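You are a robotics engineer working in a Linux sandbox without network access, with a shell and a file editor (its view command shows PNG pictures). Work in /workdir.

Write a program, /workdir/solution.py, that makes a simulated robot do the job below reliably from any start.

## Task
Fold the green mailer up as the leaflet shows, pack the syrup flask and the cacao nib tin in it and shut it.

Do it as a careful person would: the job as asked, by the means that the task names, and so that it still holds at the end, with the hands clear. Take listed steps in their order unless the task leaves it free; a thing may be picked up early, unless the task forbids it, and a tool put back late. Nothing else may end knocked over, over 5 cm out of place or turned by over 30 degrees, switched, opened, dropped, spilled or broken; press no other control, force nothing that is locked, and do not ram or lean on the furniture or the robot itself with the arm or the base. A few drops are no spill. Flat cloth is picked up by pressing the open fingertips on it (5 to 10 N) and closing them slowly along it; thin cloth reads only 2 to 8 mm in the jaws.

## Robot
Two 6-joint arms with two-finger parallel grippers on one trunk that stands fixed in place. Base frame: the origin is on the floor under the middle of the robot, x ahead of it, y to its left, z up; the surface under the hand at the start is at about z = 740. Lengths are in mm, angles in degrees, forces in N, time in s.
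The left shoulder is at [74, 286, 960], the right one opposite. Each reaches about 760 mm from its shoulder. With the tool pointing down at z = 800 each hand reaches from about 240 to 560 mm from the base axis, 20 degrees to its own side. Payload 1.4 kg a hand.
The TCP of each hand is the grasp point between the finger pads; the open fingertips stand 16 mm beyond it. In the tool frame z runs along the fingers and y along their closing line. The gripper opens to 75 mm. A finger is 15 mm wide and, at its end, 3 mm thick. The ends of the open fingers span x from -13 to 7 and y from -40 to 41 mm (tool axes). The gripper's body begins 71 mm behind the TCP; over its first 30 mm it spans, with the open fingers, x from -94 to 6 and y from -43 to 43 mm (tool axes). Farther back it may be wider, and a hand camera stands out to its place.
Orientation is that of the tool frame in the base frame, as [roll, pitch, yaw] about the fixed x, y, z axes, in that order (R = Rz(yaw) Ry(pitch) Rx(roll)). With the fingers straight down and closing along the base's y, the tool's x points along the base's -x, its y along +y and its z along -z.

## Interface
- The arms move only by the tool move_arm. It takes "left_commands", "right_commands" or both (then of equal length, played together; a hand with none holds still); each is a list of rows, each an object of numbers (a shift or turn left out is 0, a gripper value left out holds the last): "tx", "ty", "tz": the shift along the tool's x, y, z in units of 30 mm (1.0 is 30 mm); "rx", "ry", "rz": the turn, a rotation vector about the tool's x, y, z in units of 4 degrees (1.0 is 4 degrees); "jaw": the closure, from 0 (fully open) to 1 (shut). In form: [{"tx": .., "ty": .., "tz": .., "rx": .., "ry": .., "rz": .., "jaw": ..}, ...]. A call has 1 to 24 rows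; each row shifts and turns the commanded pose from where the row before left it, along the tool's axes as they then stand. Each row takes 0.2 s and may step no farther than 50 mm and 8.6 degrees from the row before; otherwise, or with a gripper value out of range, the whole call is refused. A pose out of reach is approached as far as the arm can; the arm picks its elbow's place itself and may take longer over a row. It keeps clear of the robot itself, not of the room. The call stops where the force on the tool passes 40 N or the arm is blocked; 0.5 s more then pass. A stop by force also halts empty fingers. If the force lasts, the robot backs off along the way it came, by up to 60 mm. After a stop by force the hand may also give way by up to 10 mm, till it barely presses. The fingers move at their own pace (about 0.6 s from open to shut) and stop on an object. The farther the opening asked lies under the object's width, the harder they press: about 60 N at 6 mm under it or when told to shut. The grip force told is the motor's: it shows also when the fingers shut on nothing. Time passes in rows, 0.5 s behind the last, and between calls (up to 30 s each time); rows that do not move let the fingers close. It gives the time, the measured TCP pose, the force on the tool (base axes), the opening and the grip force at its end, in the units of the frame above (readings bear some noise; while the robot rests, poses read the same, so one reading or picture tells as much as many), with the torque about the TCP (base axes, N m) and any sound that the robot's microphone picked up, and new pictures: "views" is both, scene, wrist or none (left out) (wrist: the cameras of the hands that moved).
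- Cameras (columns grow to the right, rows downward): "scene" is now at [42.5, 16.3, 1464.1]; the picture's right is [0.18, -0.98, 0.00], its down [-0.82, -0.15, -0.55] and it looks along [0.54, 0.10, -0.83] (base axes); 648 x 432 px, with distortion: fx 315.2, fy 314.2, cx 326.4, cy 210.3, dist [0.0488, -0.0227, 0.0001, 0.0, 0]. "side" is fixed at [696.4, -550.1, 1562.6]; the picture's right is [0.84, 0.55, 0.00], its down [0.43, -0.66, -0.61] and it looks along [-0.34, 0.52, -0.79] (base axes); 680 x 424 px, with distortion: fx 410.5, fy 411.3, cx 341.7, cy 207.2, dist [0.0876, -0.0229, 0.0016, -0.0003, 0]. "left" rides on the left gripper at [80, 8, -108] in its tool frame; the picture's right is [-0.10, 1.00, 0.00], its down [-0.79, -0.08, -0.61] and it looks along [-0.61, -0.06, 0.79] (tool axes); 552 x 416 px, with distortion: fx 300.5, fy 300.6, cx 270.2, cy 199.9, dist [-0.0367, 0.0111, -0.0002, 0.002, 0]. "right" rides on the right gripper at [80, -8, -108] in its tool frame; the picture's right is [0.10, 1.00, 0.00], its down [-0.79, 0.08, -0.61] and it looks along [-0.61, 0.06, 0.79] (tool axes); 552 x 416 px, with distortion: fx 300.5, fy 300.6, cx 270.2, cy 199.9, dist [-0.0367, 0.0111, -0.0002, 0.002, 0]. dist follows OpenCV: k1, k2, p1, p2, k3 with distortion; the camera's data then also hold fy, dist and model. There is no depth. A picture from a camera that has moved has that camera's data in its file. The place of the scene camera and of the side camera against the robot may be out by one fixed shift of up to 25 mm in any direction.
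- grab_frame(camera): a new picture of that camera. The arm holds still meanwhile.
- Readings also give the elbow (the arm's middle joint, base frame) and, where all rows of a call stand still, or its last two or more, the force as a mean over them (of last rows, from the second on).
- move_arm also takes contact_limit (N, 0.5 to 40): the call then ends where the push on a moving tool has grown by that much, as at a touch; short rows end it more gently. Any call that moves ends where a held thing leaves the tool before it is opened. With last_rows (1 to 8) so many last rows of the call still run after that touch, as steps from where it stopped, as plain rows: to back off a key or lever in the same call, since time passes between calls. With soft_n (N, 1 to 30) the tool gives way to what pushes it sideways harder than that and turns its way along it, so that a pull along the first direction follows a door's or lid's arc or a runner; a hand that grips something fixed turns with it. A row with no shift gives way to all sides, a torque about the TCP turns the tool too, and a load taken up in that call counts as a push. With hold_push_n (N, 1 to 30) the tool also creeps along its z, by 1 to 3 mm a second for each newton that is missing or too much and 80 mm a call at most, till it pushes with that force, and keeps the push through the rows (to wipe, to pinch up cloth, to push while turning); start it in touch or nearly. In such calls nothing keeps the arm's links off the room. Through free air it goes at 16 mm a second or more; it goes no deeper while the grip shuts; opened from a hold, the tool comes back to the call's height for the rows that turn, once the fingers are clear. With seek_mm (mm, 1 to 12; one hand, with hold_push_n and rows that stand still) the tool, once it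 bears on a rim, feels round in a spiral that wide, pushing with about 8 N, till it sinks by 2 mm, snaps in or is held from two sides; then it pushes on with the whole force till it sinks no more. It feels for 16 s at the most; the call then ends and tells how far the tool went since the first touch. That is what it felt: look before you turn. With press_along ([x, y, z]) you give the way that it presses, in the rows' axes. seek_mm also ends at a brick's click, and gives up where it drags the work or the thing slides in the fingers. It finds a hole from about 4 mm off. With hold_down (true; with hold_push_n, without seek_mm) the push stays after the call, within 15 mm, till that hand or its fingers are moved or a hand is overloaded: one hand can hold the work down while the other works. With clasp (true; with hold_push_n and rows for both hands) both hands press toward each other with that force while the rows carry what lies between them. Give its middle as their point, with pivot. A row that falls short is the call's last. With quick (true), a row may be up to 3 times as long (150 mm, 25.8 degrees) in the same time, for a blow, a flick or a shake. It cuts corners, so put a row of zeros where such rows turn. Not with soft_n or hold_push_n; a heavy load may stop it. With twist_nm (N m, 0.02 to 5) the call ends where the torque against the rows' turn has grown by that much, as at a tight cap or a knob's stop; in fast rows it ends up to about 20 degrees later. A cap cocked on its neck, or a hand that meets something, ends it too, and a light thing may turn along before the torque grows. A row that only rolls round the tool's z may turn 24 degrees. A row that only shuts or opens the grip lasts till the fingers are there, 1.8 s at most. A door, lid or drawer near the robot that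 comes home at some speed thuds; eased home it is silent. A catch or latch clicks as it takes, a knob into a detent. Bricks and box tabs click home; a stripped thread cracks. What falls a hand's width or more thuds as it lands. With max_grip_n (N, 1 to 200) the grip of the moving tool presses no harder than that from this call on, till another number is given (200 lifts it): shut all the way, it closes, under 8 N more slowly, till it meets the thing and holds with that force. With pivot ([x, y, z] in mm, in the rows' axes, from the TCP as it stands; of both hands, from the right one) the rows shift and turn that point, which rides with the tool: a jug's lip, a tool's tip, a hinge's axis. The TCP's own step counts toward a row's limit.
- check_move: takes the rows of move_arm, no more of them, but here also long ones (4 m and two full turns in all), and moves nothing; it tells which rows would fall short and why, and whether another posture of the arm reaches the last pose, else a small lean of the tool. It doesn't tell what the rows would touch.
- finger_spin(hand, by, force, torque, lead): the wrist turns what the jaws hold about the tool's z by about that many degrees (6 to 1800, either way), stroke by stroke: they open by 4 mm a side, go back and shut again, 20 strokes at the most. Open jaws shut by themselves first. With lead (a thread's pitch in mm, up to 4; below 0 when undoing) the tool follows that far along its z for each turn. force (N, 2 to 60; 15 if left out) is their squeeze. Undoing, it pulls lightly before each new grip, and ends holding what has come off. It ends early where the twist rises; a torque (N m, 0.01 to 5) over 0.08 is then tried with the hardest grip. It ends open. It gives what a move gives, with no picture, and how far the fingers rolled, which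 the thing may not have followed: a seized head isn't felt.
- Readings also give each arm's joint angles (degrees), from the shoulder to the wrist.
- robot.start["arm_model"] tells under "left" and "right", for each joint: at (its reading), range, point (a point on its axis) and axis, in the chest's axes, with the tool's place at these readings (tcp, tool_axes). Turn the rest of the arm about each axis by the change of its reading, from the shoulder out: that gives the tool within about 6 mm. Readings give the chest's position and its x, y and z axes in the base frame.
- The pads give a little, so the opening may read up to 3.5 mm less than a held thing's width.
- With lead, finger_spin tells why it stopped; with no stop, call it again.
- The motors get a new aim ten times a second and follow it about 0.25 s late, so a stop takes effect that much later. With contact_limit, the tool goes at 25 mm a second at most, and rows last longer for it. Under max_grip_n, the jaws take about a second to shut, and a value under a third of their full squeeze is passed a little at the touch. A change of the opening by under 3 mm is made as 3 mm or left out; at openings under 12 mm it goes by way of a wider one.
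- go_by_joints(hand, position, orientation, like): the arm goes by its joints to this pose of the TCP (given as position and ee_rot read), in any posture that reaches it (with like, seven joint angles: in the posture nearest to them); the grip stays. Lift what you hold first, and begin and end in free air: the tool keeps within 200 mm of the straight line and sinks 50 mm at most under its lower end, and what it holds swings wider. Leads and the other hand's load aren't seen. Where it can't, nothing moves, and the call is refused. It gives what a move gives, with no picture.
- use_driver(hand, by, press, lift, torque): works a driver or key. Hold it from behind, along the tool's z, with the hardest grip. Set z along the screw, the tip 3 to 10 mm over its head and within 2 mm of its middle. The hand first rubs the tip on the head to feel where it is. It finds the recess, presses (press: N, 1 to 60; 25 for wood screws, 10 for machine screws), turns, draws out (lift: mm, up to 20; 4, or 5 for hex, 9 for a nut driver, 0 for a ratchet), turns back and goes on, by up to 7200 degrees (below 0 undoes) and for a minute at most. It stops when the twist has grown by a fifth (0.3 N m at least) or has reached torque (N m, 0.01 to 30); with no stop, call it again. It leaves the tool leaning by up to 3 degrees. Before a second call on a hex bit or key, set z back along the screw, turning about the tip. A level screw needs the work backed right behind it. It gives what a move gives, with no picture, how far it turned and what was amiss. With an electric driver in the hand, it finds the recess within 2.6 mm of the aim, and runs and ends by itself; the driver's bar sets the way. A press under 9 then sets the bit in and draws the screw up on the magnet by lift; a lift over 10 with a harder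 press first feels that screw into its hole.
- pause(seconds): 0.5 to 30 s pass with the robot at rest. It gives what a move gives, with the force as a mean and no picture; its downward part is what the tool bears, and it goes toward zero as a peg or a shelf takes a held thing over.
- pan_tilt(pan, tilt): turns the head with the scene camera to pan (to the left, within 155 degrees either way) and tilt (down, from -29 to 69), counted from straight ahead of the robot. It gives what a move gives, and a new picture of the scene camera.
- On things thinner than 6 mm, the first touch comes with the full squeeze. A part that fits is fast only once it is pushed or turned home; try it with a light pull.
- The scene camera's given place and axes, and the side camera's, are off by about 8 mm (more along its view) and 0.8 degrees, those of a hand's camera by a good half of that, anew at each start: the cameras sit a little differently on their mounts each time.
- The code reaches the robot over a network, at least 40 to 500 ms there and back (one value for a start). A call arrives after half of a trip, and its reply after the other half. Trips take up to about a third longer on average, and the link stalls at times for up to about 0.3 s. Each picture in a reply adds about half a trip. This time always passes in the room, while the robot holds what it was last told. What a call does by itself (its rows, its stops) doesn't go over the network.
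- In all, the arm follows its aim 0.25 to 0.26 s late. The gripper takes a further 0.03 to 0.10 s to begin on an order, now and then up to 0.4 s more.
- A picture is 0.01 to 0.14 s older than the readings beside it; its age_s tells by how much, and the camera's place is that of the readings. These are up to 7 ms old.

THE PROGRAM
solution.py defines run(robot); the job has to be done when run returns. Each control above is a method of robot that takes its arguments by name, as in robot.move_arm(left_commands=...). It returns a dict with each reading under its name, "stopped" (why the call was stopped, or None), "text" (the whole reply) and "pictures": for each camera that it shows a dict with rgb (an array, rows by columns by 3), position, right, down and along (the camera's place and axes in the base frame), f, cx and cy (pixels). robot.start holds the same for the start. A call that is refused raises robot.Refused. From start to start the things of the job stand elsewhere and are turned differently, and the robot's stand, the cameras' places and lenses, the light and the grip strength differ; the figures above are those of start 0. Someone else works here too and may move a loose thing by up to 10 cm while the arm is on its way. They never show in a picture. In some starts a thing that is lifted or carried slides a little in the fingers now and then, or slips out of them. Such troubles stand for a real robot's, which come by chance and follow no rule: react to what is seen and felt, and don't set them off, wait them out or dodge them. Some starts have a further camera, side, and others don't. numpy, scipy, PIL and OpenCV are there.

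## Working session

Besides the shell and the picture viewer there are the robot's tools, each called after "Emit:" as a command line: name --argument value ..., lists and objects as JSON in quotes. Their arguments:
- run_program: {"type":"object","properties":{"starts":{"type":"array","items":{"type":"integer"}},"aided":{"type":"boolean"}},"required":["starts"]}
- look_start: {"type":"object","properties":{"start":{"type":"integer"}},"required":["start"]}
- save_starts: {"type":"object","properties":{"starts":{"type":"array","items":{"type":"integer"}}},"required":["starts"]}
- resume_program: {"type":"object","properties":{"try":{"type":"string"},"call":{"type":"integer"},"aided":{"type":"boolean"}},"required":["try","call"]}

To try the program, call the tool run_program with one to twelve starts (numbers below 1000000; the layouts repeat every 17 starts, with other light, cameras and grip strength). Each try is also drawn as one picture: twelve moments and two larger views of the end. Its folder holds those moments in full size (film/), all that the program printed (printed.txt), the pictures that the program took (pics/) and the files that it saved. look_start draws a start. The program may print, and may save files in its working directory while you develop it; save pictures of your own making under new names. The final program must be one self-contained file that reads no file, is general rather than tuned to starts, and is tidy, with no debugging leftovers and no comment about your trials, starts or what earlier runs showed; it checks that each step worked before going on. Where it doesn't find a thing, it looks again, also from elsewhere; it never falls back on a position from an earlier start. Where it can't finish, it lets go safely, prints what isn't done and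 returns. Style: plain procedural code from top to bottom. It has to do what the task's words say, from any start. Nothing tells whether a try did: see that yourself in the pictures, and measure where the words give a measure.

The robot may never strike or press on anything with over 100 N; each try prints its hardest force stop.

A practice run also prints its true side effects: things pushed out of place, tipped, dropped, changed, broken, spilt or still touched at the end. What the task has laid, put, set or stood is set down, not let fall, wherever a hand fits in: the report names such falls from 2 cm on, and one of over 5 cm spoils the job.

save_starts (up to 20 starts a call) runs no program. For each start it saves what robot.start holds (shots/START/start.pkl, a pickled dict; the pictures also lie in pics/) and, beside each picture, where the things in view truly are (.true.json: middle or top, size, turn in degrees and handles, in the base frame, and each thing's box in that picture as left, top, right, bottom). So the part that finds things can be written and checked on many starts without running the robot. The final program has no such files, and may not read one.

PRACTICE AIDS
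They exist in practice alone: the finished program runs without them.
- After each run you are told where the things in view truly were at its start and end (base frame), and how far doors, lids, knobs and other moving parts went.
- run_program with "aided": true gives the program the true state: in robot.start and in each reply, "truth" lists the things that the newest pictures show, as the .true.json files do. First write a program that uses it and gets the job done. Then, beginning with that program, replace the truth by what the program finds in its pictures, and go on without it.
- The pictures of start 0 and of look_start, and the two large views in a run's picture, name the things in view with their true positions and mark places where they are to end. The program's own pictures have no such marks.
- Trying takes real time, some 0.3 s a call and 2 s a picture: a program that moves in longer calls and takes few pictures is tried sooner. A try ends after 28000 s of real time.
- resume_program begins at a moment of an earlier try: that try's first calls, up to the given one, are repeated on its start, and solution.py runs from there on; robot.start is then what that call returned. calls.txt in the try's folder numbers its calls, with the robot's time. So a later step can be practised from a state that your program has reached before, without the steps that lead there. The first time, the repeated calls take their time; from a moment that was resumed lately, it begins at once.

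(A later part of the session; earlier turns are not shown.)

```bash
cd /workdir; cat model.py dry.py search.py
```

```text
"""offline geometry: convex pieces of hands, arms, box; distances; rendering"""
import numpy as np, cv2, itertools
from scipy.spatial import ConvexHull
from core import *
def cuboid(x,y,z): return np.array(list(itertools.product(x,y,z)),float)
def cyl(a,b,r,n=10):
    a,b=np.array(a,float),np.array(b,float); d=unit(b-a); F=frame(d,vec(1,.3,.2) if abs(d[0])<.8 else vec(0,1,.2))
    c=[r*(np.cos(t)*F[:,0]+np.sin(t)*F[:,1]) for t in np.arange(n)*2*np.pi/n]
    return np.vstack([a+c,b+c])
SECT=[(0,-5,3),(20,-23,5.5),(35,-37,10),(55,-62,19),(70,-90,27),(84,-92,27)]
def hand_parts(h,gap):
    P={}
    for s in (1,-1):
        for k in range(len(SECT)-1):
            P['f%+d.%d'%(s,k)]=np.vstack([cuboid((x,6),(s*gap/2,s*(gap/2+t)),(-d,)) for d,x,t in SECT[k:k+2]])
    P['body']=cuboid((-94,6),(-48,48),(-84,-117))
    P['motor']=cyl((-44,0,-117),(-44,0,-182),31)
    y=8*side(h)
    P['cam']=cuboid((-14,14),(-14,14),(-14,14))@rot(1,-38).T+[86,y,-134]
    P['rod']=cyl((-20,y*.3,-150),(80,y,-140),6,6)
    return P
def arm_parts(h,pose,gap):
    out={k:v@pose[1].T+pose[0] for k,v in hand_parts(h,gap).items()}
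    q=ik(h,pose)[0]; p,R,O,A=chain(h,q); O=O[0]; A=A[0]
    out['j5']=cyl(O[4]-A[4]*side(h)*32,O[4]+A[4]*side(h)*88,31); out['l45b']=cyl(O[3],O[4]+A[4]*side(h)*60,30)
    out['j4']=cyl(O[3]-A[3]*38,O[3]+A[3]*38,33)
    out['l45']=cyl(O[3],O[4],30)
    d=unit(O[3]-O[2]); n=np.cross(A[2],d)
    e=O[2]+ (O[3]-O[2]) - 245*unit(rv(A[2]*13.76)@d)
    out['fore']=cyl(e+40*unit(O[3]-e),O[3],32)
    out['elbow']=cyl(O[2]-A[2]*50,O[2]+A[2]*50,45)
    out['upper']=cyl(O[1],O[2],38)
    return out
PLATE=cuboid((-200,162),(-420,420),(790,893))
def gjk(A,B):
    """distance between convex hulls of point sets (0 if they overlap)"""
    from scipy.optimize import nnls
    v=A.mean(0)-B.mean(0); W=[]
    for it in range(40):
        w=A[np.argmin(A@v)]-B[np.argmax(B@v)]
        if W and v@v-v@w<1e-3*np.sqrt(v@v)+1e-9: break
        W.append(w); M=np.array(W).T
        lam=nnls(np.vstack([M,np.full(len(W),1e4)]),np.r_[0,0,0,1e4])[0]; lam/=lam.sum()
        v=M@lam; W=[x for x,l in zip(W,lam) if l>1e-9]
        if v@v<1e-3: return 0.
    return norm(v)
def depth(A,B):
    D=(A[:,None]-B[None]).reshape(-1,3)
    try: return float(ConvexHull(D).equations[:,3].max())
    except Exception: return 0.
def clearance(P,Q,cap=60):
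    """(signed distance, names) of the nearest pair"""
    cs=lambda D:[(k,v,v.mean(0),np.linalg.norm(v-v.mean(0),axis=1).max()) for k,v in D.items()]
    pairs=sorted([(norm(c-d)-r-s,k,l,v,w) for k,v,c,r in cs(P) for l,w,d,s in cs(Q)],key=lambda t:t[0])
    best=(cap,'','')
    for lb,k,l,v,w in pairs:
        if lb>max(best[0],0): break
        g=gjk(v,w)
        if g==0: g=depth(v,w)
        if g<best[0]: best=(round(g,1),k,l)
    return best
# panels: parent, hinge point, outward direction, polygon (flat coordinates)
PAN={'base':(None,None,None,[(-93.2,-56.5),(93.2,-56.5),(93.2,56.5),(-93.2,56.5)]),
 'fw':('base',(0,-56.5),(0,-1),[(-90,-124.6),(90,-124.6),(90,-56.5),(-90,-56.5)]),
 'bw':('base',(0,56.5),(0,1),[(-90,56.5),(90,56.5),(90,125.6),(-90,125.6)]),
 'l':('bw',(0,125.6),(0,1),[(-83,125.6),(83,125.6),(83,235.3),(-83,235.3)]),
 'tf':('l',(0,235.3),(0,1),[(-77.7,235.3),(77.7,235.3),(77.7,279),(75.5,288),(69,295),(60,297.3),(-60,297.3),(-69,295),(-75.5,288),(-77.7,279)])}
for n,s in (('r',1),('l',-1)):
    m=lambda L:[(s*x,y) for x,y in L]
    PAN[n+'ow']=('base',(s*93.2,0),(s,0),m([(93.2,-57.2),(162.3,-57.2),(162.3,57.2),(93.2,57.2)]))
    PAN[n+'wt']=(n+'ow',(s*162.3,0),(s,0),m([(162.3,-53.2),(169,-53.2),(169,53.2),(162.3,53.2)]))
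    PAN[n+'iw']=(n+'wt',(s*169,0),(s,0),m([(169,-53.2),(235.7,-50.8),(235.7,50.8),(169,53.2)]))
    PAN[n+'fe']=('fw',(s*90,0),(s,0),m([(90,-122.5),(120,-121),(143,-108),(143,-62),(140,-58.8),(90,-58.8)]))
    PAN[n+'be']=('bw',(s*90,0),(s,0),m([(90,122.5),(120,121),(143,108),(143,62),(140,58.8),(90,58.8)]))
    PAN[n+'lw']=('l',(s*82,0),(s,0),m([(82,127),(100,131.7),(112.5,138.3),(125,148.7),(135,161),(142.5,174),(142.5,207.5),(82,229)]))
def panel_poses(A):
    T={}
    for k,(par,c,u,poly) in PAN.items():
        if par is None: T[k]=(np.zeros(3),np.eye(3)); continue
        c=vec(*c,1.4); R=rv(np.cross(vec(*u,0),[0,0,1])*A.get(k,0)); T[k]=compose(T[par],(c-R@c,R))
    return T
def box_parts(A,B=(np.zeros(3),np.eye(3))):
    out={}
    for k,T in panel_poses(A).items():
        T=compose(B,T); out[k]=np.array([(x,y,z) for x,y in PAN[k][3] for z in (0,2.8)])@T[1].T+T[0]
    return out
def render(groups,eye,look,size=(520,420),f=900,base=None,proj=None):
    """groups: list of (dict of point sets, colour); z-buffered"""
    eye=np.array(eye,float); z=unit(np.array(look,float)-eye); x=unit(np.cross(z,[0,1e-3,1])); R=np.column_stack([x,np.cross(z,x),z])
    img=np.full((size[1],size[0],3),235,np.uint8); zb=np.zeros(size[::-1])
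    for D,col in groups:
        for P in D.values():
            H=ConvexHull(P); Y=(P-eye)@R
            if Y[:,2].min()<20: continue
            uv=Y[:,:2]/Y[:,2:]*f+np.array(size)/2
            for s,e in zip(H.simplices,H.equations):
                if e[:3]@eye+e[3]<=0: continue
                a,b=np.clip(uv[s].min(0).astype(int),0,size),np.clip(uv[s].max(0).astype(int)+2,0,size)
                if (b<=a).any(): continue
                m=np.zeros((b-a)[::-1],np.uint8); cv2.fillConvexPoly(m,np.int32((uv[s]-a)*16),1,8,4)
                v,u=np.nonzero(m); u=u+a[0]; v=v+a[1]
                d=np.c_[(u-size[0]/2)/f,(v-size[1]/2)/f,np.ones(len(u))]@(R.T@e[:3])/-(e[:3]@eye+e[3]); d=np.clip(d,1/Y[s,2].max(),1/Y[s,2].min())
                ok=d>zb[v,u]; zb[v[ok],u[ok]]=d[ok]
                img[v[ok],u[ok]]=np.array(col)*(.55+.45*(e[:3]@unit([-.4,.3,.85])))
    return img
def wire(img,pic,cam,D,col,k=1):
    for P in D.values():
        if ((P-cam[0])@cam[1][:,2]).min()<20: continue
        uv=project(pic,cam,P); cv2.polylines(img,[cv2.convexHull(np.int32((uv+.5)*k))],True,col,1,cv2.LINE_AA)
"""python3 dry.py [frames]: run solution.py against a kinematic stand-in and report clearances"""
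import sys,os,numpy as np,cv2,pickle
import model
from model import *
from mont import mont
G={'__name__':'dry'}; src=open('solution.py').read(); os.makedirs('drydir',exist_ok=True); st0=pickle.load(open('shots/1/start.pkl','rb')); os.chdir('drydir')
exec(compile(src,'solution.py','exec'),G); SS=G['S']; G['DRY']=True
want=[int(a) for a in sys.argv[1].split(',')] if len(sys.argv)>1 and sys.argv[1] else []
pend={}; gaps={h:0 for h in HANDS}; now={}; cmd={}; frames=[]; N=[0]; last=[None]
rf=G['rows_for']
def rows_for(h,spots): pend[h]=spots; return rf(h,spots)
G['rows_for']=rows_for; G['show']=lambda tag,*h: print('    ^',tag); G['log']=lambda *a: print('   ',*a); G['ang']=lambda n: SS.get('folds',{}).get(n,0); G['snap']=lambda *a:None
class Fake:
    start=st0; t=0
    def reply(s):
        r=dict(st0,stopped=None,text='',t=round(s.t,1))
        for h in now:
            p,R=G['commanded'](h,now[h]._replace(push=np.zeros(6))); r[h+'_position']=list(p-16*R[:,2]); r[h+'_ee_rot']=list(Rotation.from_matrix(R).as_euler('xyz',degrees=True)); r[h+'_opening']=gaps[h]; r[h+'_ft_force']=list(-now[h].push[:3])
        return r
    def pause(s,**k): s.t+=k['seconds']; return s.reply()
    def __getattr__(s,n): return lambda **k: s.reply()
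    def move_arm(s,**k):
        hs=[h for h in HANDS if h+'_commands' in k]; n=len(k[hs[0]+'_commands']); s.t+=.2*n+.8; N[0]+=1
        for h in HANDS: now.setdefault(h,SS['aim'][h])
        for h in hs:
            for r in k[h+'_commands']:
                assert np.hypot(np.hypot(r['tx'],r['ty']),r['tz'])*30<=50 and np.hypot(np.hypot(r['rx'],r['ry']),r['rz'])*4<=8.6,r
                if 'jaw' in r: gaps[h]=75*(1-r['jaw'])
        w={}; B=SS['box']; A1=SS.get('folds',{})
        state=repr((B,A1)); still=state==last[0]; last[0]=state
        def note(key,v):
            if key not in w or v[0]<w[key][0]: w[key]=v
        for i in sorted(set(range(n-1,-1,-1 if n<8 else -2))):
            for h in hs: now[h]=pend[h][i]
            act={h:arm_parts(h,(now[h].p-now[h].R@now[h].point,now[h].R),gaps[h]) for h in HANDS}
            cp={h:G['commanded'](h,now[h]) for h in HANDS}; com={h:arm_parts(h,cp[h],gaps[h]) for h in HANDS}
            box=box_parts(A1,B)
            note('hands',clearance(act['left'],act['right'],40)+(i,)); note('cmd',clearance(com['left'],com['right'],30)+(i,))
            for h in hs:
                q,m=ik(h,cp[h]); note('ik',(round(m),h[0],np.int32(q),i))
                note('plate',clearance({k:v for k,v in com[h].items() if k not in('upper',)},{'':PLATE},40)+(h[0],i))
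                big={k:v for k,v in act[h].items() if not k.endswith('.0')}
                note('table',min((round(v[:,2].min()-740,1),k,h[0],i) for k,v in big.items()))
            for h in HANDS:
                big={k:v for k,v in act[h].items() if not k.endswith('.0')}
                if i==n-1 or still: note('box'+h[0],clearance(big,box,15)+(i,))
        lim=dict(hands=40,cmd=30,ik=12,plate=40,table=8,boxl=15,boxr=15)
        print(N[0],'t%.0f'%s.t,''.join(h[0] for h in hs),n,*['| %s %s'%(k,' '.join(str(x) for x in v)) for k,v in w.items() if v[0]<lim[k]])
        if N[0] in want:
            g=[(act['left'],(200,140,90)),(act['right'],(90,140,220)),(box,(90,190,90)),({'':PLATE},(120,120,120))]; L=B[0]+[0,0,70]; zoom=float(os.environ.get('Z',750))
            for e in ((-700,0,330),(-80,-750,200),(-60,0,900)):
                im=render(g[:3] if e[0]<-500 else g,L+e,L,(440,360),zoom); cv2.putText(im,str(N[0]),(4,16),0,.6,(0,0,0)); frames.append(im)
        return s.reply()
G['run'](Fake()); os.chdir('..')
if frames: mont(frames,'v/a.png',3)
"""search hand orientations for clearance along a list of (point, folds, gap[, tool point])"""
from model import *
import core, pickle, itertools
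G={}; exec(open('core.py').read()+open('box.py').read()+open('dev.py').read(),G)
ori,pad,on,panel=G['ori'],G['pad'],G['on'],G['panel']
def score(h,R,path,B=(vec(375,0,740),rot(2,-90)),skip=('.0',),extra=None):
    worst=(99,)
    poses=[compose(B,(vec(*p)-R@vec(*(t[0] if t else (0,0,0))),R)) for p,f,g,*t in path]
    for k,pose in enumerate(poses):
        q,m=ik(h,pose); worst=min(worst,(round(m/1.5,1),'ik',k,tuple(np.int32(q).tolist())))
    if worst[0]<4: return worst
    for k,(pose,(p,f,g,*t)) in enumerate(zip(poses,path)):
        P={n:v for n,v in arm_parts(h,pose,g).items() if not n.endswith(skip) and n!='upper'}
        worst=min(worst,min((round(v[:,2].min()-744,1),'table',k,n) for n,v in P.items()))
        if worst[0]<0: return worst
        c=clearance(P,box_parts(f,B),20); worst=min(worst,(c[0],'box',k,c[1:]))
        c=clearance(P,{'':PLATE},60); worst=min(worst,(c[0]/3,'plate',k,c[1:]))
        if worst[0]<0: return worst
    return worst
def best(h,path,yaws,leans,azs,n=6,**k):
    s=-side(h); out=[]
    for y,l,a in itertools.product(yaws,leans,azs): out.append((score(h,rot(2,s*a)@ori(h,y,l),path,**k),(y,l,a)))
    for o in sorted(out,key=lambda o:-o[0][0])[:n]: print(o)
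```

```bash
cd /workdir; cat e7.py e8.py e9.py; echo -------; cat e14.py; echo ------; cat e16.py
```

```text
def pad(h,lean,roll=0,yaw=0):
    s=side(h); return rot(2,s*yaw)@rot(1,-s*lean)@rot(0,roll)@ori(h)
def tilted(edge,y,yaw,angle):
    R=rot(2,yaw)@rot(0,-angle); return vec(*edge)-R@vec(0,y,0),R
def main(robot):
    restore(robot,ST); snap('scene'); a='right'; b=other(a); s=-side(a); w='r' if s>0 else 'l'; n=(w+'ow',w+'wt',w+'iw')
    gap=40
    def P(R,x,z,N=0,T=0,up=0): return at((s*x,-5,z),R,(-s*N,0,T),(5,-np.sign(R[2,1])*gap/2,-up))
    Rb=ori(b,90,25); H=lambda z,F=0: at((0,0,z),Rb,(0,0,-F))
    R1=pad(a,12,5,10); R2=pad(a,30,5,10); R3=pad(a,55,5,10)
    go(gap={a:gap,b:66},**{a:P(R1,245,60),b:H(60)})
    go('down',step=20,**{a:[P(R1,243,14),P(R1,243,0,0,-2.5)],b:[H(8),H(5,14)]}); z0=local(here(a))[0][2]; mark('held')
    go('lift',step=4,**{a:[P(R1,236,z0,2,-2.5),P(R1,236,z0,3.5,-2.5),P(R1,236,z0,3,0),P(R1,235,z0+14,3,1)]}); log('    ',A(*n))
    go('off',step=12,**{a:[P(R1,235,z0+14),P(R1,250,z0+16),P(R2,246,z0+10),P(R2,244,z0+1,0,-2.5)]}); log('    ',A(*n))
    go('scoop',step=5,**{a:[P(R2,236,z0+1,3.5,-2.5),P(R3,235,z0+2,3.5,-2),P(R3,215,z0+2,2.5,-1)]}); log('    ',A(*n))
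    mark('under')
    G=(vec(s*206,10,CARD/2),rot(2,-s*30)@ori(a,0,90))
    def held(box,psi): return compose(compose(box,panel(n[2],dict.fromkeys(n,psi/3))),G)
    S['folds']=dict.fromkeys(n,9); g=held(S['box'],27)
    low=(0,-np.sign(g[1][2,1])*gap/2,0)
    go('raise',step=10,**{a:spot(g,point=low)}); log('    ',A(*n))
    go('pinch',step=7,gap=0,rest=2,**{a:spot(g)}); log('    ',A(*n))
    G=compose(invert(compose(S['box'],panel(n[2],S['folds']))),tip(a)); log('G',G[0])
    B0=S['box']; yaw0=S['place'][2]; e0=B0[0]+B0[1]@[0,297.3,0]; e1=vec(545,-s*40,TABLE); yaw1=-90-s*20
    B1=tilted(e1,297.3,yaw1,48); RB=rot(0,90)@ori(b,90,10)
    K=lambda d:spot(compose(B1,(vec(-s*35,-56.5+d,CARD/2),RB)))
    go('leave',gap=75,**{b:[H(8),H(150),K(-100)]}); mark('pinched')
    path=[spot(held(tilted(e0+(e1-e0)*f,297.3,yaw0+(yaw1-yaw0)*f,rho),psi)) for rho,f,psi in ((8,0,22),(16,0,18),(24,.2,15),(32,.5,15),(40,.8,15),(48,1,15))]
    S['box']=B1; S['folds']=dict.fromkeys(n,5)
    go('roll',step=25,**{a:path}); snap('scene','side',b); log('    want',B1[0],angles()); mark('rolled')
    go('reach',step=20,**{b:K(12)}); go('shut',gap=0,rest=4,**{b:K(12)})
    g=S['aim'][a]; go('open',gap=40,rest=2,**{a:g})
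    S['folds']={}
    go('away',**{a:[g._replace(p=g.p-70*g.R[:,2]),park(a)._replace(p=vec(280,-s*380,940))]}); snap('scene','side',b); mark('handed')
    GB=(vec(-s*35,-56.5+12,CARD/2),RB)
    def hang(x,h,beta,F=0,M=0,yaw=-90,y=0):
        S['box']=tilted((x,y,TABLE+h),56.5,yaw,beta); S['folds']=dict(bw=beta-np.degrees(np.arcsin(h/241)))
        p,R=compose(S['box'],GB); c=vec(x,y,TABLE+h)+S['box'][1]@[-s*35,0,0]
        return spot((c,R),(0,0,-F),R.T@(c-p),M*S['box'][1][:,0])
    go('lower',step=25,**{b:[hang(370,150,55,1,-200,-90-s*12,s*8),hang(345,90,65,2,-400,-90-s*4),hang(332,30,80,3,-400)]}); log('    ',A('bw','l','tf','fw'))
    go('press',step=15,**{b:[hang(330,0,90,9,-400)]}); log('    ',A('bw','l','tf','fw'))
    go('over',step=15,**{b:[hang(330,0,108,9,-400)]}); log('    ',A('bw','l','tf','fw')); snap('side')
    go('back',step=15,**{b:[hang(330,0,88,5),hang(330,0,88,0)]}); log('    ',A('bw','l','tf','fw'))
    go('open',gap=50,rest=3,**{b:S['aim'][b]}); snap('scene','side',b); log('    ',angles()); mark('tipped')
def pad(h,lean,roll=0,yaw=0):
    s=side(h); return rot(2,s*yaw)@rot(1,-s*lean)@rot(0,roll)@ori(h)
def tilted(edge,y,yaw,angle):
    R=rot(2,yaw)@rot(0,-angle); return vec(*edge)-R@vec(0,y,0),R
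def main(robot):
    restore(robot,ST); snap('scene'); a='right'; b=other(a); s=-side(a); w='r' if s>0 else 'l'; n=(w+'ow',w+'wt',w+'iw')
    G=compose(invert(compose(S['box'],panel(n[2],S['folds']))),tip(a))
    def held(box,f): return compose(compose(box,panel(n[2],dict(zip(n,(9-4*f,9-9*f,9-9*f))))),G)
    B0=S['box']; yaw0=S['place'][2]; e0=B0[0]+B0[1]@[0,297.3,0]; e1=vec(545,0,TABLE); yaw1=-90-s*10
    B1=tilted(e1,297.3,yaw1,48); RB=rot(0,90)@ori(b,90,10)
    K=lambda d:spot(compose(B1,(vec(-s*35,-56.5+d,CARD/2),RB)))
    go(**{b:K(-100)})
    path=[spot(held(tilted(e0+(e1-e0)*f,297.3,yaw0+(yaw1-yaw0)*f,rho),psi)) for rho,f,psi in ((8,0,.3),(16,0,.6),(24,.2,.9),(32,.5,1),(40,.8,1),(48,1,1))]
    S['box']=B1; S['folds']={n[0]:5}
    go('roll',step=25,**{a:path}); snap('scene','side',b); log('    want',B1[0],angles()); mark('rolled')
    go('reach',step=20,**{b:K(12)}); go('shut',gap=0,rest=4,**{b:K(12)})
    if S['reply'][b+'_opening']<1 and not dry(): return
    g=S['aim'][a]; go('open',gap=40,rest=2,**{a:g})
    S['folds']={}
    go('away',**{a:[g._replace(p=g.p-70*g.R[:,2]),park(a)._replace(p=vec(280,-s*380,940))]}); snap('scene','side',b); mark('handed')
    GB=(vec(-s*35,-56.5+12,CARD/2),RB)
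    def hang(x,h,beta,F=0,M=0,yaw=-90,y=0):
        S['box']=tilted((x,y,TABLE+h),56.5,yaw,beta); S['folds']=dict(bw=beta-np.degrees(np.arcsin(h/241)))
        p,R=compose(S['box'],GB); c=vec(x,y,TABLE+h)+S['box'][1]@[-s*35,0,0]
        return spot((c,R),(0,0,-F),R.T@(c-p),M*S['box'][1][:,0])
    go('lower',step=25,**{b:[hang(370,150,55,1,-200,-90-s*6,s*8),hang(345,90,65,2,-400,-90-s*2),hang(332,30,80,3,-400)]}); log('    ',A('bw','l','tf','fw'))
    go('press',step=15,**{b:[hang(330,0,90,9,-400)]}); log('    ',A('bw','l','tf','fw'))
    go('over',step=15,**{b:[hang(330,0,108,9,-400)]}); log('    ',A('bw','l','tf','fw')); snap('side')
    go('back',step=15,**{b:[hang(330,0,88,5),hang(330,0,88,0)]}); log('    ',A('bw','l','tf','fw'))
    go('open',gap=50,rest=3,**{b:S['aim'][b]}); snap('scene','side',b); log('    ',angles()); mark('tipped')
def tilted(edge,y,yaw,angle):
    R=rot(2,yaw)@rot(0,-angle); return vec(*edge)-R@vec(0,y,0),R
def main(robot):
    restore(robot,ST); snap('scene'); a='right'; b=other(a); s=-side(a)
    RB=rot(0,90)@ori(b,90,10); GB=(vec(-s*35,-56.5+1,CARD/2),RB); Y=-90+s*48
    def hang(x,h,beta,F=0,M=0,yaw=Y,y=0,G=GB):
        S['box']=tilted((x,y,TABLE+h),56.5,yaw,beta); S['folds']=dict(bw=beta-np.degrees(np.arcsin(h/241)))
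        p,R=compose(S['box'],G); c=vec(x,y,TABLE+h)+S['box'][1]@[-s*35,0,0]
        return spot((c,R),(0,0,-F),R.T@(c-p),M*S['box'][1][:,0])
    go('lower',step=25,**{b:[hang(370,150,55,1,-100,-90-s*6,s*8),hang(375,100,62,1,-150,-90+s*20,0),hang(380,55,70,2,-200)]})
    go('press',step=15,**{b:[hang(380,20,80,3,-300),hang(380,0,90,9,-380)]})
    go('over',step=15,**{b:[hang(380,0,136,12,-570)]})
    go('back',step=15,**{b:[hang(380,0,90,7,-240),hang(380,0,56,1)]})
    G2=(vec(-s*35,-56.5-32,CARD/2),rot(0,90)@ori(b,90,25)); g=hang(380,0,56)
    go('open',gap=10,rest=1,**{b:g}); g=spot(compose(S['box'],G2)); go('out',step=15,**{b:g}); go('shut',gap=0,rest=3,**{b:g})
    def front(c,yaw,tilt,phi,F=0,M=0):
        S['box']=tilted(c,-56.5,yaw,tilt); S['folds']=dict(bw=55,fw=phi-tilt)
        p,R=compose(compose(S['box'],panel('fw',S['folds'])),G2); c=c+S['box'][1]@[-s*35,0,1.4]
        return spot((c,R),(0,0,-F),R.T@(c-p),M*S['box'][1][:,0])
    C=lambda t:compose(tilted((380,0,TABLE),56.5,Y,t),(vec(0,-56.5,0),np.eye(3)))[0]
    c0=vec(370,0,TABLE)
    go('down',step=20,**{b:[front(C(35),Y,35,62,1,-110),front((C(12)+c0)/2+[0,0,12],Y,12,72,2,-250),front(c0,Y,0,85,6,-360)]})
    go('over',step=15,**{b:[front(c0,Y,0,136,9,-570)]}); snap('side')
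    c1=vec(375-56.5,0,TABLE)
    go('turn',step=20,**{b:[front(c0,Y,0,90,4,-240),front(c0,Y,0,80,2,-170),front(c1,-90,0,80,2,-170)]})
    g=S['aim'][b]._replace(push=np.zeros(6)); go('open',gap=75,rest=2,**{b:g})
    go('away',**{b:[g._replace(p=g.p+[0,0,70]),park(b)]}); snap('scene','side'); log(angles()); mark('walls')
-------
def F(**k): S['folds'].update(k)
def holder(b,x=25,lean=22):
    s=side(b); Rb=ori(b,90,lean,8)
    return lambda z,F=0,N=0: at((-s*x-s*z*.15,6,z),Rb,(s*N,0,-F))
def hold(b,**k):
    H=holder(b,**k); go(gap=46,**{b:[H(130),H(40)]}); go('hold',step=15,**{b:[H(9),H(5,20)]})
def unhold(b,**k):
    H=holder(b,**k); go(**{b:[H(8),H(130)]})
def sweep(a,t):
    s=-side(a); wall='bw' if t>0 else 'fw'; ear=('r' if s>0 else 'l')+wall[0]+'e'; R=rot(2,-s*14)@ori(a,-66,43) if t>0 else ori(a,-78,43)
    def E(e,f,F):
        f={wall:f,ear:e}; n=panel(ear,f)[1][:,2]
        return at(on(ear,f,(s*128,t*83,-3)),R,F*n)
    go(gap=0,**{a:[at((s*185,t*95,60),R),at((s*165,t*103,27),R),at((s*128,t*103,27),R)]})
    F(**{wall:84,ear:45}); go('e45',step=12,**{a:[E(0,76,1),E(20,84,3.5),E(45,84,3.7)]})
    F(**{wall:78,ear:135}); near('e135',a,[E(70,82,3.7),E(95,80,3.7),E(115,80,3.7),E(135,80,3.7)],step=12,mask=(1,0,0),tol=4); snap('side')
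    F(**{wall:68,ear:70}); go('out',step=20,**{a:[E(110,82,2),E(80,82,0),at((s*150,t*30,45),R)]})
def door(a):
    b=other(a); s=-side(a); w='r' if s>0 else 'l'; n=(w+'ow',w+'wt',w+'iw'); gap=40
    def P(R,x,z,N=0,T=0,gap=40): return at((s*x,-5,z),R,(-s*N,0,T),finger(R,(s,0,-.5),gap,5))
    R1=pad(a,12,5,10); R2=pad(a,30,5,10); R3=pad(a,55,5,10)
    go(gap=gap,**{a:[at((s*200,0,70),ori(a,-70,35)),P(R1,245,60)]})
    go('down',step=20,**{a:[P(R1,243,14),P(R1,243,0,0,-2.5)]}); z0=local(here(a))[0][2]
    go('lift',step=4,**{a:[P(R1,236,z0,2,-2.5),P(R1,236,z0,3.5,-2.5),P(R1,236,z0,3,0),P(R1,235,z0+16,3,1)]})
    go('off',step=12,**{a:[P(R1,235,z0+16),P(R1,250,z0+18),P(R2,246,z0+10),P(R2,244,z0+1,0,-2.5)]})
    go('scoop',step=6,**{a:[P(R2,236,z0+1,3.5,-2.5),P(R3,235,z0+2,3.5,-2),P(R3,215,z0+2,2.5,-1)]})
    def D(angle,r,lean,F):
        c,n_=np.cos(np.radians(angle)),np.sin(np.radians(angle))
        return P(rot(0,angle/8)@pad(a,lean),93.2+r*c+1.4*n_,1.4+r*n_-1.4*c,F*n_,F*c,75)
    go('raise',step=12,gap=75,gradual=True,**{a:D(20,85,60,1)})
    F(**{n[0]:60}); go('raise',step=12,**{a:[D(35,72,60,2),D(60,64,60,3)]})
    F(**{n[0]:100}); near('over',a,[D(90,60,60,3.5),D(102,60,60,3.5)],step=12,mask=(1,0,0)); snap('side')
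    F(**{n[0]:48}); go('back',step=20,**{a:[D(80,62,60,2),D(55,66,62,0),D(35,76,66,0)]})
def rails(b):
    s=-side(b); R=ori(b,-90,45); P=lambda z,F=0: at((s*66,0,z),R,(0,0,-F),(-5,0,0))
    go(gap=75,**{b:[at((s*60,0,140),ori(b,0,30,10)),P(115),P(90)]}); snap('side')
    go('touch',step=8,**{b:[P(76),P(72,10)]})
    F(fw=90,bw=90); go('rails',step=2,gap=30,gradual=True,**{b:P(62,15)}); snap('side',b)
def W(a,lean,x,z,N=0,T=0,gap=58):
    s=-side(a); R=rot(0,20)@pad(a,lean); return at((s*x,-14,z),R,(-s*N,0,-T),finger(R,(s,0,-.5),gap))
def wrap(a):
    b=other(a); s=-side(a); w='r' if s>0 else 'l'; n=(w+'ow',w+'wt',w+'iw')
    def G(*f): S['folds'].update(zip(n,f)); F(**{w+'fe':90,w+'be':90})
    G(75,0,0); go('w1',step=15,gap=58,**{a:[W(a,66,150,45),W(a,62,118,50,1.5)]})
    G(90,25,10); near('w2',a,W(a,55,98,52,4,1),step=12,mask=(1,0,1)); snap('side')
    G(90,65,15); go('w3',step=12,**{a:W(a,25,98,56,2,3)}); snap('side')
    G(90,90,30); go('w4',step=12,**{a:W(a,0,98,55,0,4)}); snap('side',b); mark('w4')
    G(90,90,60); go('w5',step=6,gap=44,gradual=True,**{a:W(a,0,97,35,0,4,44)}); snap('side',b)
    G(90,90,80); go('w6',step=3,gap=22,gradual=True,**{a:W(a,0,96,24,0,2,22)}); mark('w6')
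    go('w7',gap=0,max_grip_n=20,rest=6,**{a:W(a,0,96,22,0,1,10)}); snap('side',b); log(angles()); mark('w7')
    go('w8',gap=0,max_grip_n=200,rest=6,**{a:W(a,0,96,22,0,1,10)}); snap('side',b); log(angles())
    go('open',gap=50,rest=3,**{a:W(a,0,96,22,0,0,10)}); snap('side',b); log(angles())
def main(robot):
    restore(robot,ST); S['folds']=dict(fw=70,bw=56); true_box((368,8,-90))
    go(left=at((-200,30,130),ori('left',-60,30)))
    hold('right'); sweep('left',1); sweep('left',-1); snap('scene'); mark('lears')
    if not dry() and min(A('lfe','lbe'))<50: return
    unhold('right'); go(right=at((200,30,130),ori('right',-60,30)),left=[at((-150,0,140),ori('left',0,20))]); true_box((368,8,-90))
    hold('left'); sweep('right',-1); sweep('right',1); snap('scene'); mark('rears')
    door('right'); snap('scene'); mark('rdoor')
    unhold('left'); rails('left'); mark('rails')
    if not dry() and min(A('fw','bw'))<78: return
    wrap('right')
------
def F(**k): S['folds'].update(k)
def holder(b,x,lean,back=18):
    s=side(b); Rb=ori(b,0,lean,back)
    return lambda z,F=0,N=0: at((-s*x-s*z*lean/150,-3-z*.15,z),Rb,(s*N,0,-F),finger(Rb,(-s,0,-.5),30))
def hold(b,*k):
    H=holder(b,*k); go(gap=30,**{b:[H(130),H(40)]}); go('hold',step=15,**{b:[H(8),H(3,18)]})
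def unhold(b,*k):
    H=holder(b,*k); go(**{b:[H(8),H(130)]})
def ear_spot(a,t,e,f,F):
    s=-side(a); wall='bw' if t>0 else 'fw'; ear=('r' if s>0 else 'l')+wall[0]+'e'
    R=rot(2,-s*14)@ori(a,-66,43) if t>0 else rot(2,s*10)@ori(a,-84,43)
    f={wall:f,ear:e}; return at(on(ear,f,(s*124,t*83,-3)),R,F*panel(ear,f)[1][:,2])
def overfold(a,t):
    s=-side(a); wall='bw' if t>0 else 'fw'; ear=('r' if s>0 else 'l')+wall[0]+'e'; E=lambda *k:ear_spot(a,t,*k); R=E(0,0,0).R; R=S['box'][1].T@R
    go(gap=0,**{a:[at((s*160,t*40,70),R),at((s*125,t*45,42),R)]})
    F(**{wall:58,ear:158}); near('over',a,[E(80,60,1),E(115,60,2),E(140,60,2),E(162,60,2)],step=12,mask=(1,1,0),tol=5,tries=1); snap('side')
    F(**{wall:55,ear:82}); go('out',step=20,**{a:[E(125,60,1),E(90,60,0),at((s*140,t*40,45),R)]})
def door_spot(a,angle,r,lean,F):
    s=-side(a); c,n=np.cos(np.radians(angle)),np.sin(np.radians(angle)); R=rot(0,angle/10)@pad(a,lean)
    return at((s*(93.2+r*c+1.4*n),-5,1.4+r*n-1.4*c),R,(-s*F*n,0,F*c),finger(R,(s,0,-.5),75,5))
def raise_wall(a,t):
    s=-side(a); wall='bw' if t>0 else 'fw'; R=ori(a,-90,47); gap=24
    P=lambda y,z,F=0,N=0: at((s*74,t*y,z),R,(0,-t*N,-F),finger(R,(0,t,0),gap,-5))
    go(gap=gap,**{a:[P(54,98)]}); go('on',step=8,**{a:[P(54,78),P(54,70,4)]})
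    F(**{wall:80}); go('wall',step=8,**{a:[P(42,68,5,.5),P(26,66,5,.5)]})
    g=here(a); F(**{wall:68}); go('left',step=12,**{a:[g._replace(p=g.p+[0,0,8]),g._replace(p=g.p+[0,0,32])]})
def rails(b):
    s=-side(b); R=ori(b,-90,47); P=lambda z,F=0: at((s*72,0,z),R,(0,0,-F),(-5,0,0))
    go(gap=75,**{b:[P(95)]}); near('over',b,P(82),tol=2,tries=2,mask=(0,1,0)); bias=S['aim'][b].p-P(82).p; Q=lambda *k:P(*k)._replace(p=P(*k).p+bias)
    go('touch',step=6,**{b:[Q(74),Q(68,8)]}); snap('side',b)
    F(fw=90,bw=90); go('rails',step=1.5,gap=50,gradual=True,**{b:Q(66,12)})
    go('rails',step=1.5,gap=30,gradual=True,**{b:Q(62,15)}); snap('side',b)
def W(a,lean,x,z,N=0,T=0,gap=58):
    s=-side(a); R=rot(0,20)@pad(a,lean); return at((s*x,-14,z),R,(-s*N,0,-T),finger(R,(s,0,-.5),gap))
def wrap(a):
    b=other(a); s=-side(a); w='r' if s>0 else 'l'; n=(w+'ow',w+'wt',w+'iw')
    def G(*f): S['folds'].update(zip(n,f)); F(**{w+'fe':90,w+'be':90})
    G(75,0,0); go('w1',step=15,gap=58,**{a:[W(a,66,160,48),W(a,62,125,50,1)]})
    G(90,25,10); near('w2',a,W(a,55,98,52,3,1),step=12,mask=(1,0,1)); snap('side')
    G(90,65,15); go('w3',step=12,**{a:W(a,25,98,56,2,3)}); snap('side')
    G(90,90,30); go('w4',step=12,**{a:W(a,0,98,55,0,4)}); snap('side',b); mark('w4')
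    G(90,90,60); go('w5',step=6,gap=44,gradual=True,**{a:W(a,0,97,35,0,4,44)}); snap('side',b)
    G(90,90,80); go('w6',step=3,gap=22,gradual=True,**{a:W(a,0,96,24,0,2,22)}); mark('w6')
    go('w7',gap=0,max_grip_n=20,rest=6,**{a:W(a,0,96,22,0,1,10)}); snap('side',b); log(angles()); mark('w7')
    go('w8',gap=0,max_grip_n=200,rest=6,**{a:W(a,0,96,22,0,1,10)}); snap('side',b); log(angles())
    go('open',gap=50,rest=3,**{a:W(a,0,96,22,0,0,10)}); snap('side',b); log(angles())
def main(robot):
    restore(robot,ST); S['folds'].update(fw=57,bw=46,lbe=69,lfe=74,rbe=56,rfe=78); true_box((368,8,-90)); a='right'; b='left'
    g=S['aim'][b]._replace(push=np.zeros(6)); H=holder(b,46,18,6)
    go('hold',step=20,gap=30,left=[g._replace(p=g.p+[0,0,4]),g._replace(p=g.p+[0,0,70]),H(75),H(10),H(3,18)]); D=lambda *k:door_spot(a,*k)
    F(row=90); go('door',step=15,gap=75,right=[D(60,64,50,1),D(90,62,40,2.5)])
    F(row=122,rfe=130,rbe=130); near('over',a,D(122,62,30,3.5),step=12,mask=(1,0,0)); snap('side')
    F(row=63,rfe=78,rbe=78); go('back',step=20,right=[D(90,64,40,2),D(60,68,50,0),D(45,76,55,0),D(45,175,55,0)])
    unhold(b,46,18,6); go(left=[at((-150,0,120),ori(b,0,35)),at((-190,30,90),ori(b,-60,43))],right=[at((150,0,190),ori(a,30,30)),at((60,-10,160),ori(a,0,12,18))]); true_box((368,8,-90))
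    hold(a,38,12); overfold(b,1); overfold(b,-1); snap('scene'); mark('lears')
    go(left=at((-110,-20,100),ori(b,-88,45))); raise_wall(b,1); raise_wall(b,-1); true_box((368,8,-90)); log(angles()); mark('raised')
    rails(b); snap('scene'); log(angles()); mark('rails')
    if not dry() and min(x or 90 for x in A('fw','bw'))<76: return
    unhold(a,38,12); go(right=[W(a,20,130,170),W(a,45,200,160),W(a,60,220,90),W(a,66,200,50)]); snap('scene'); log(angles()); mark('ready')
    wrap(a)
```

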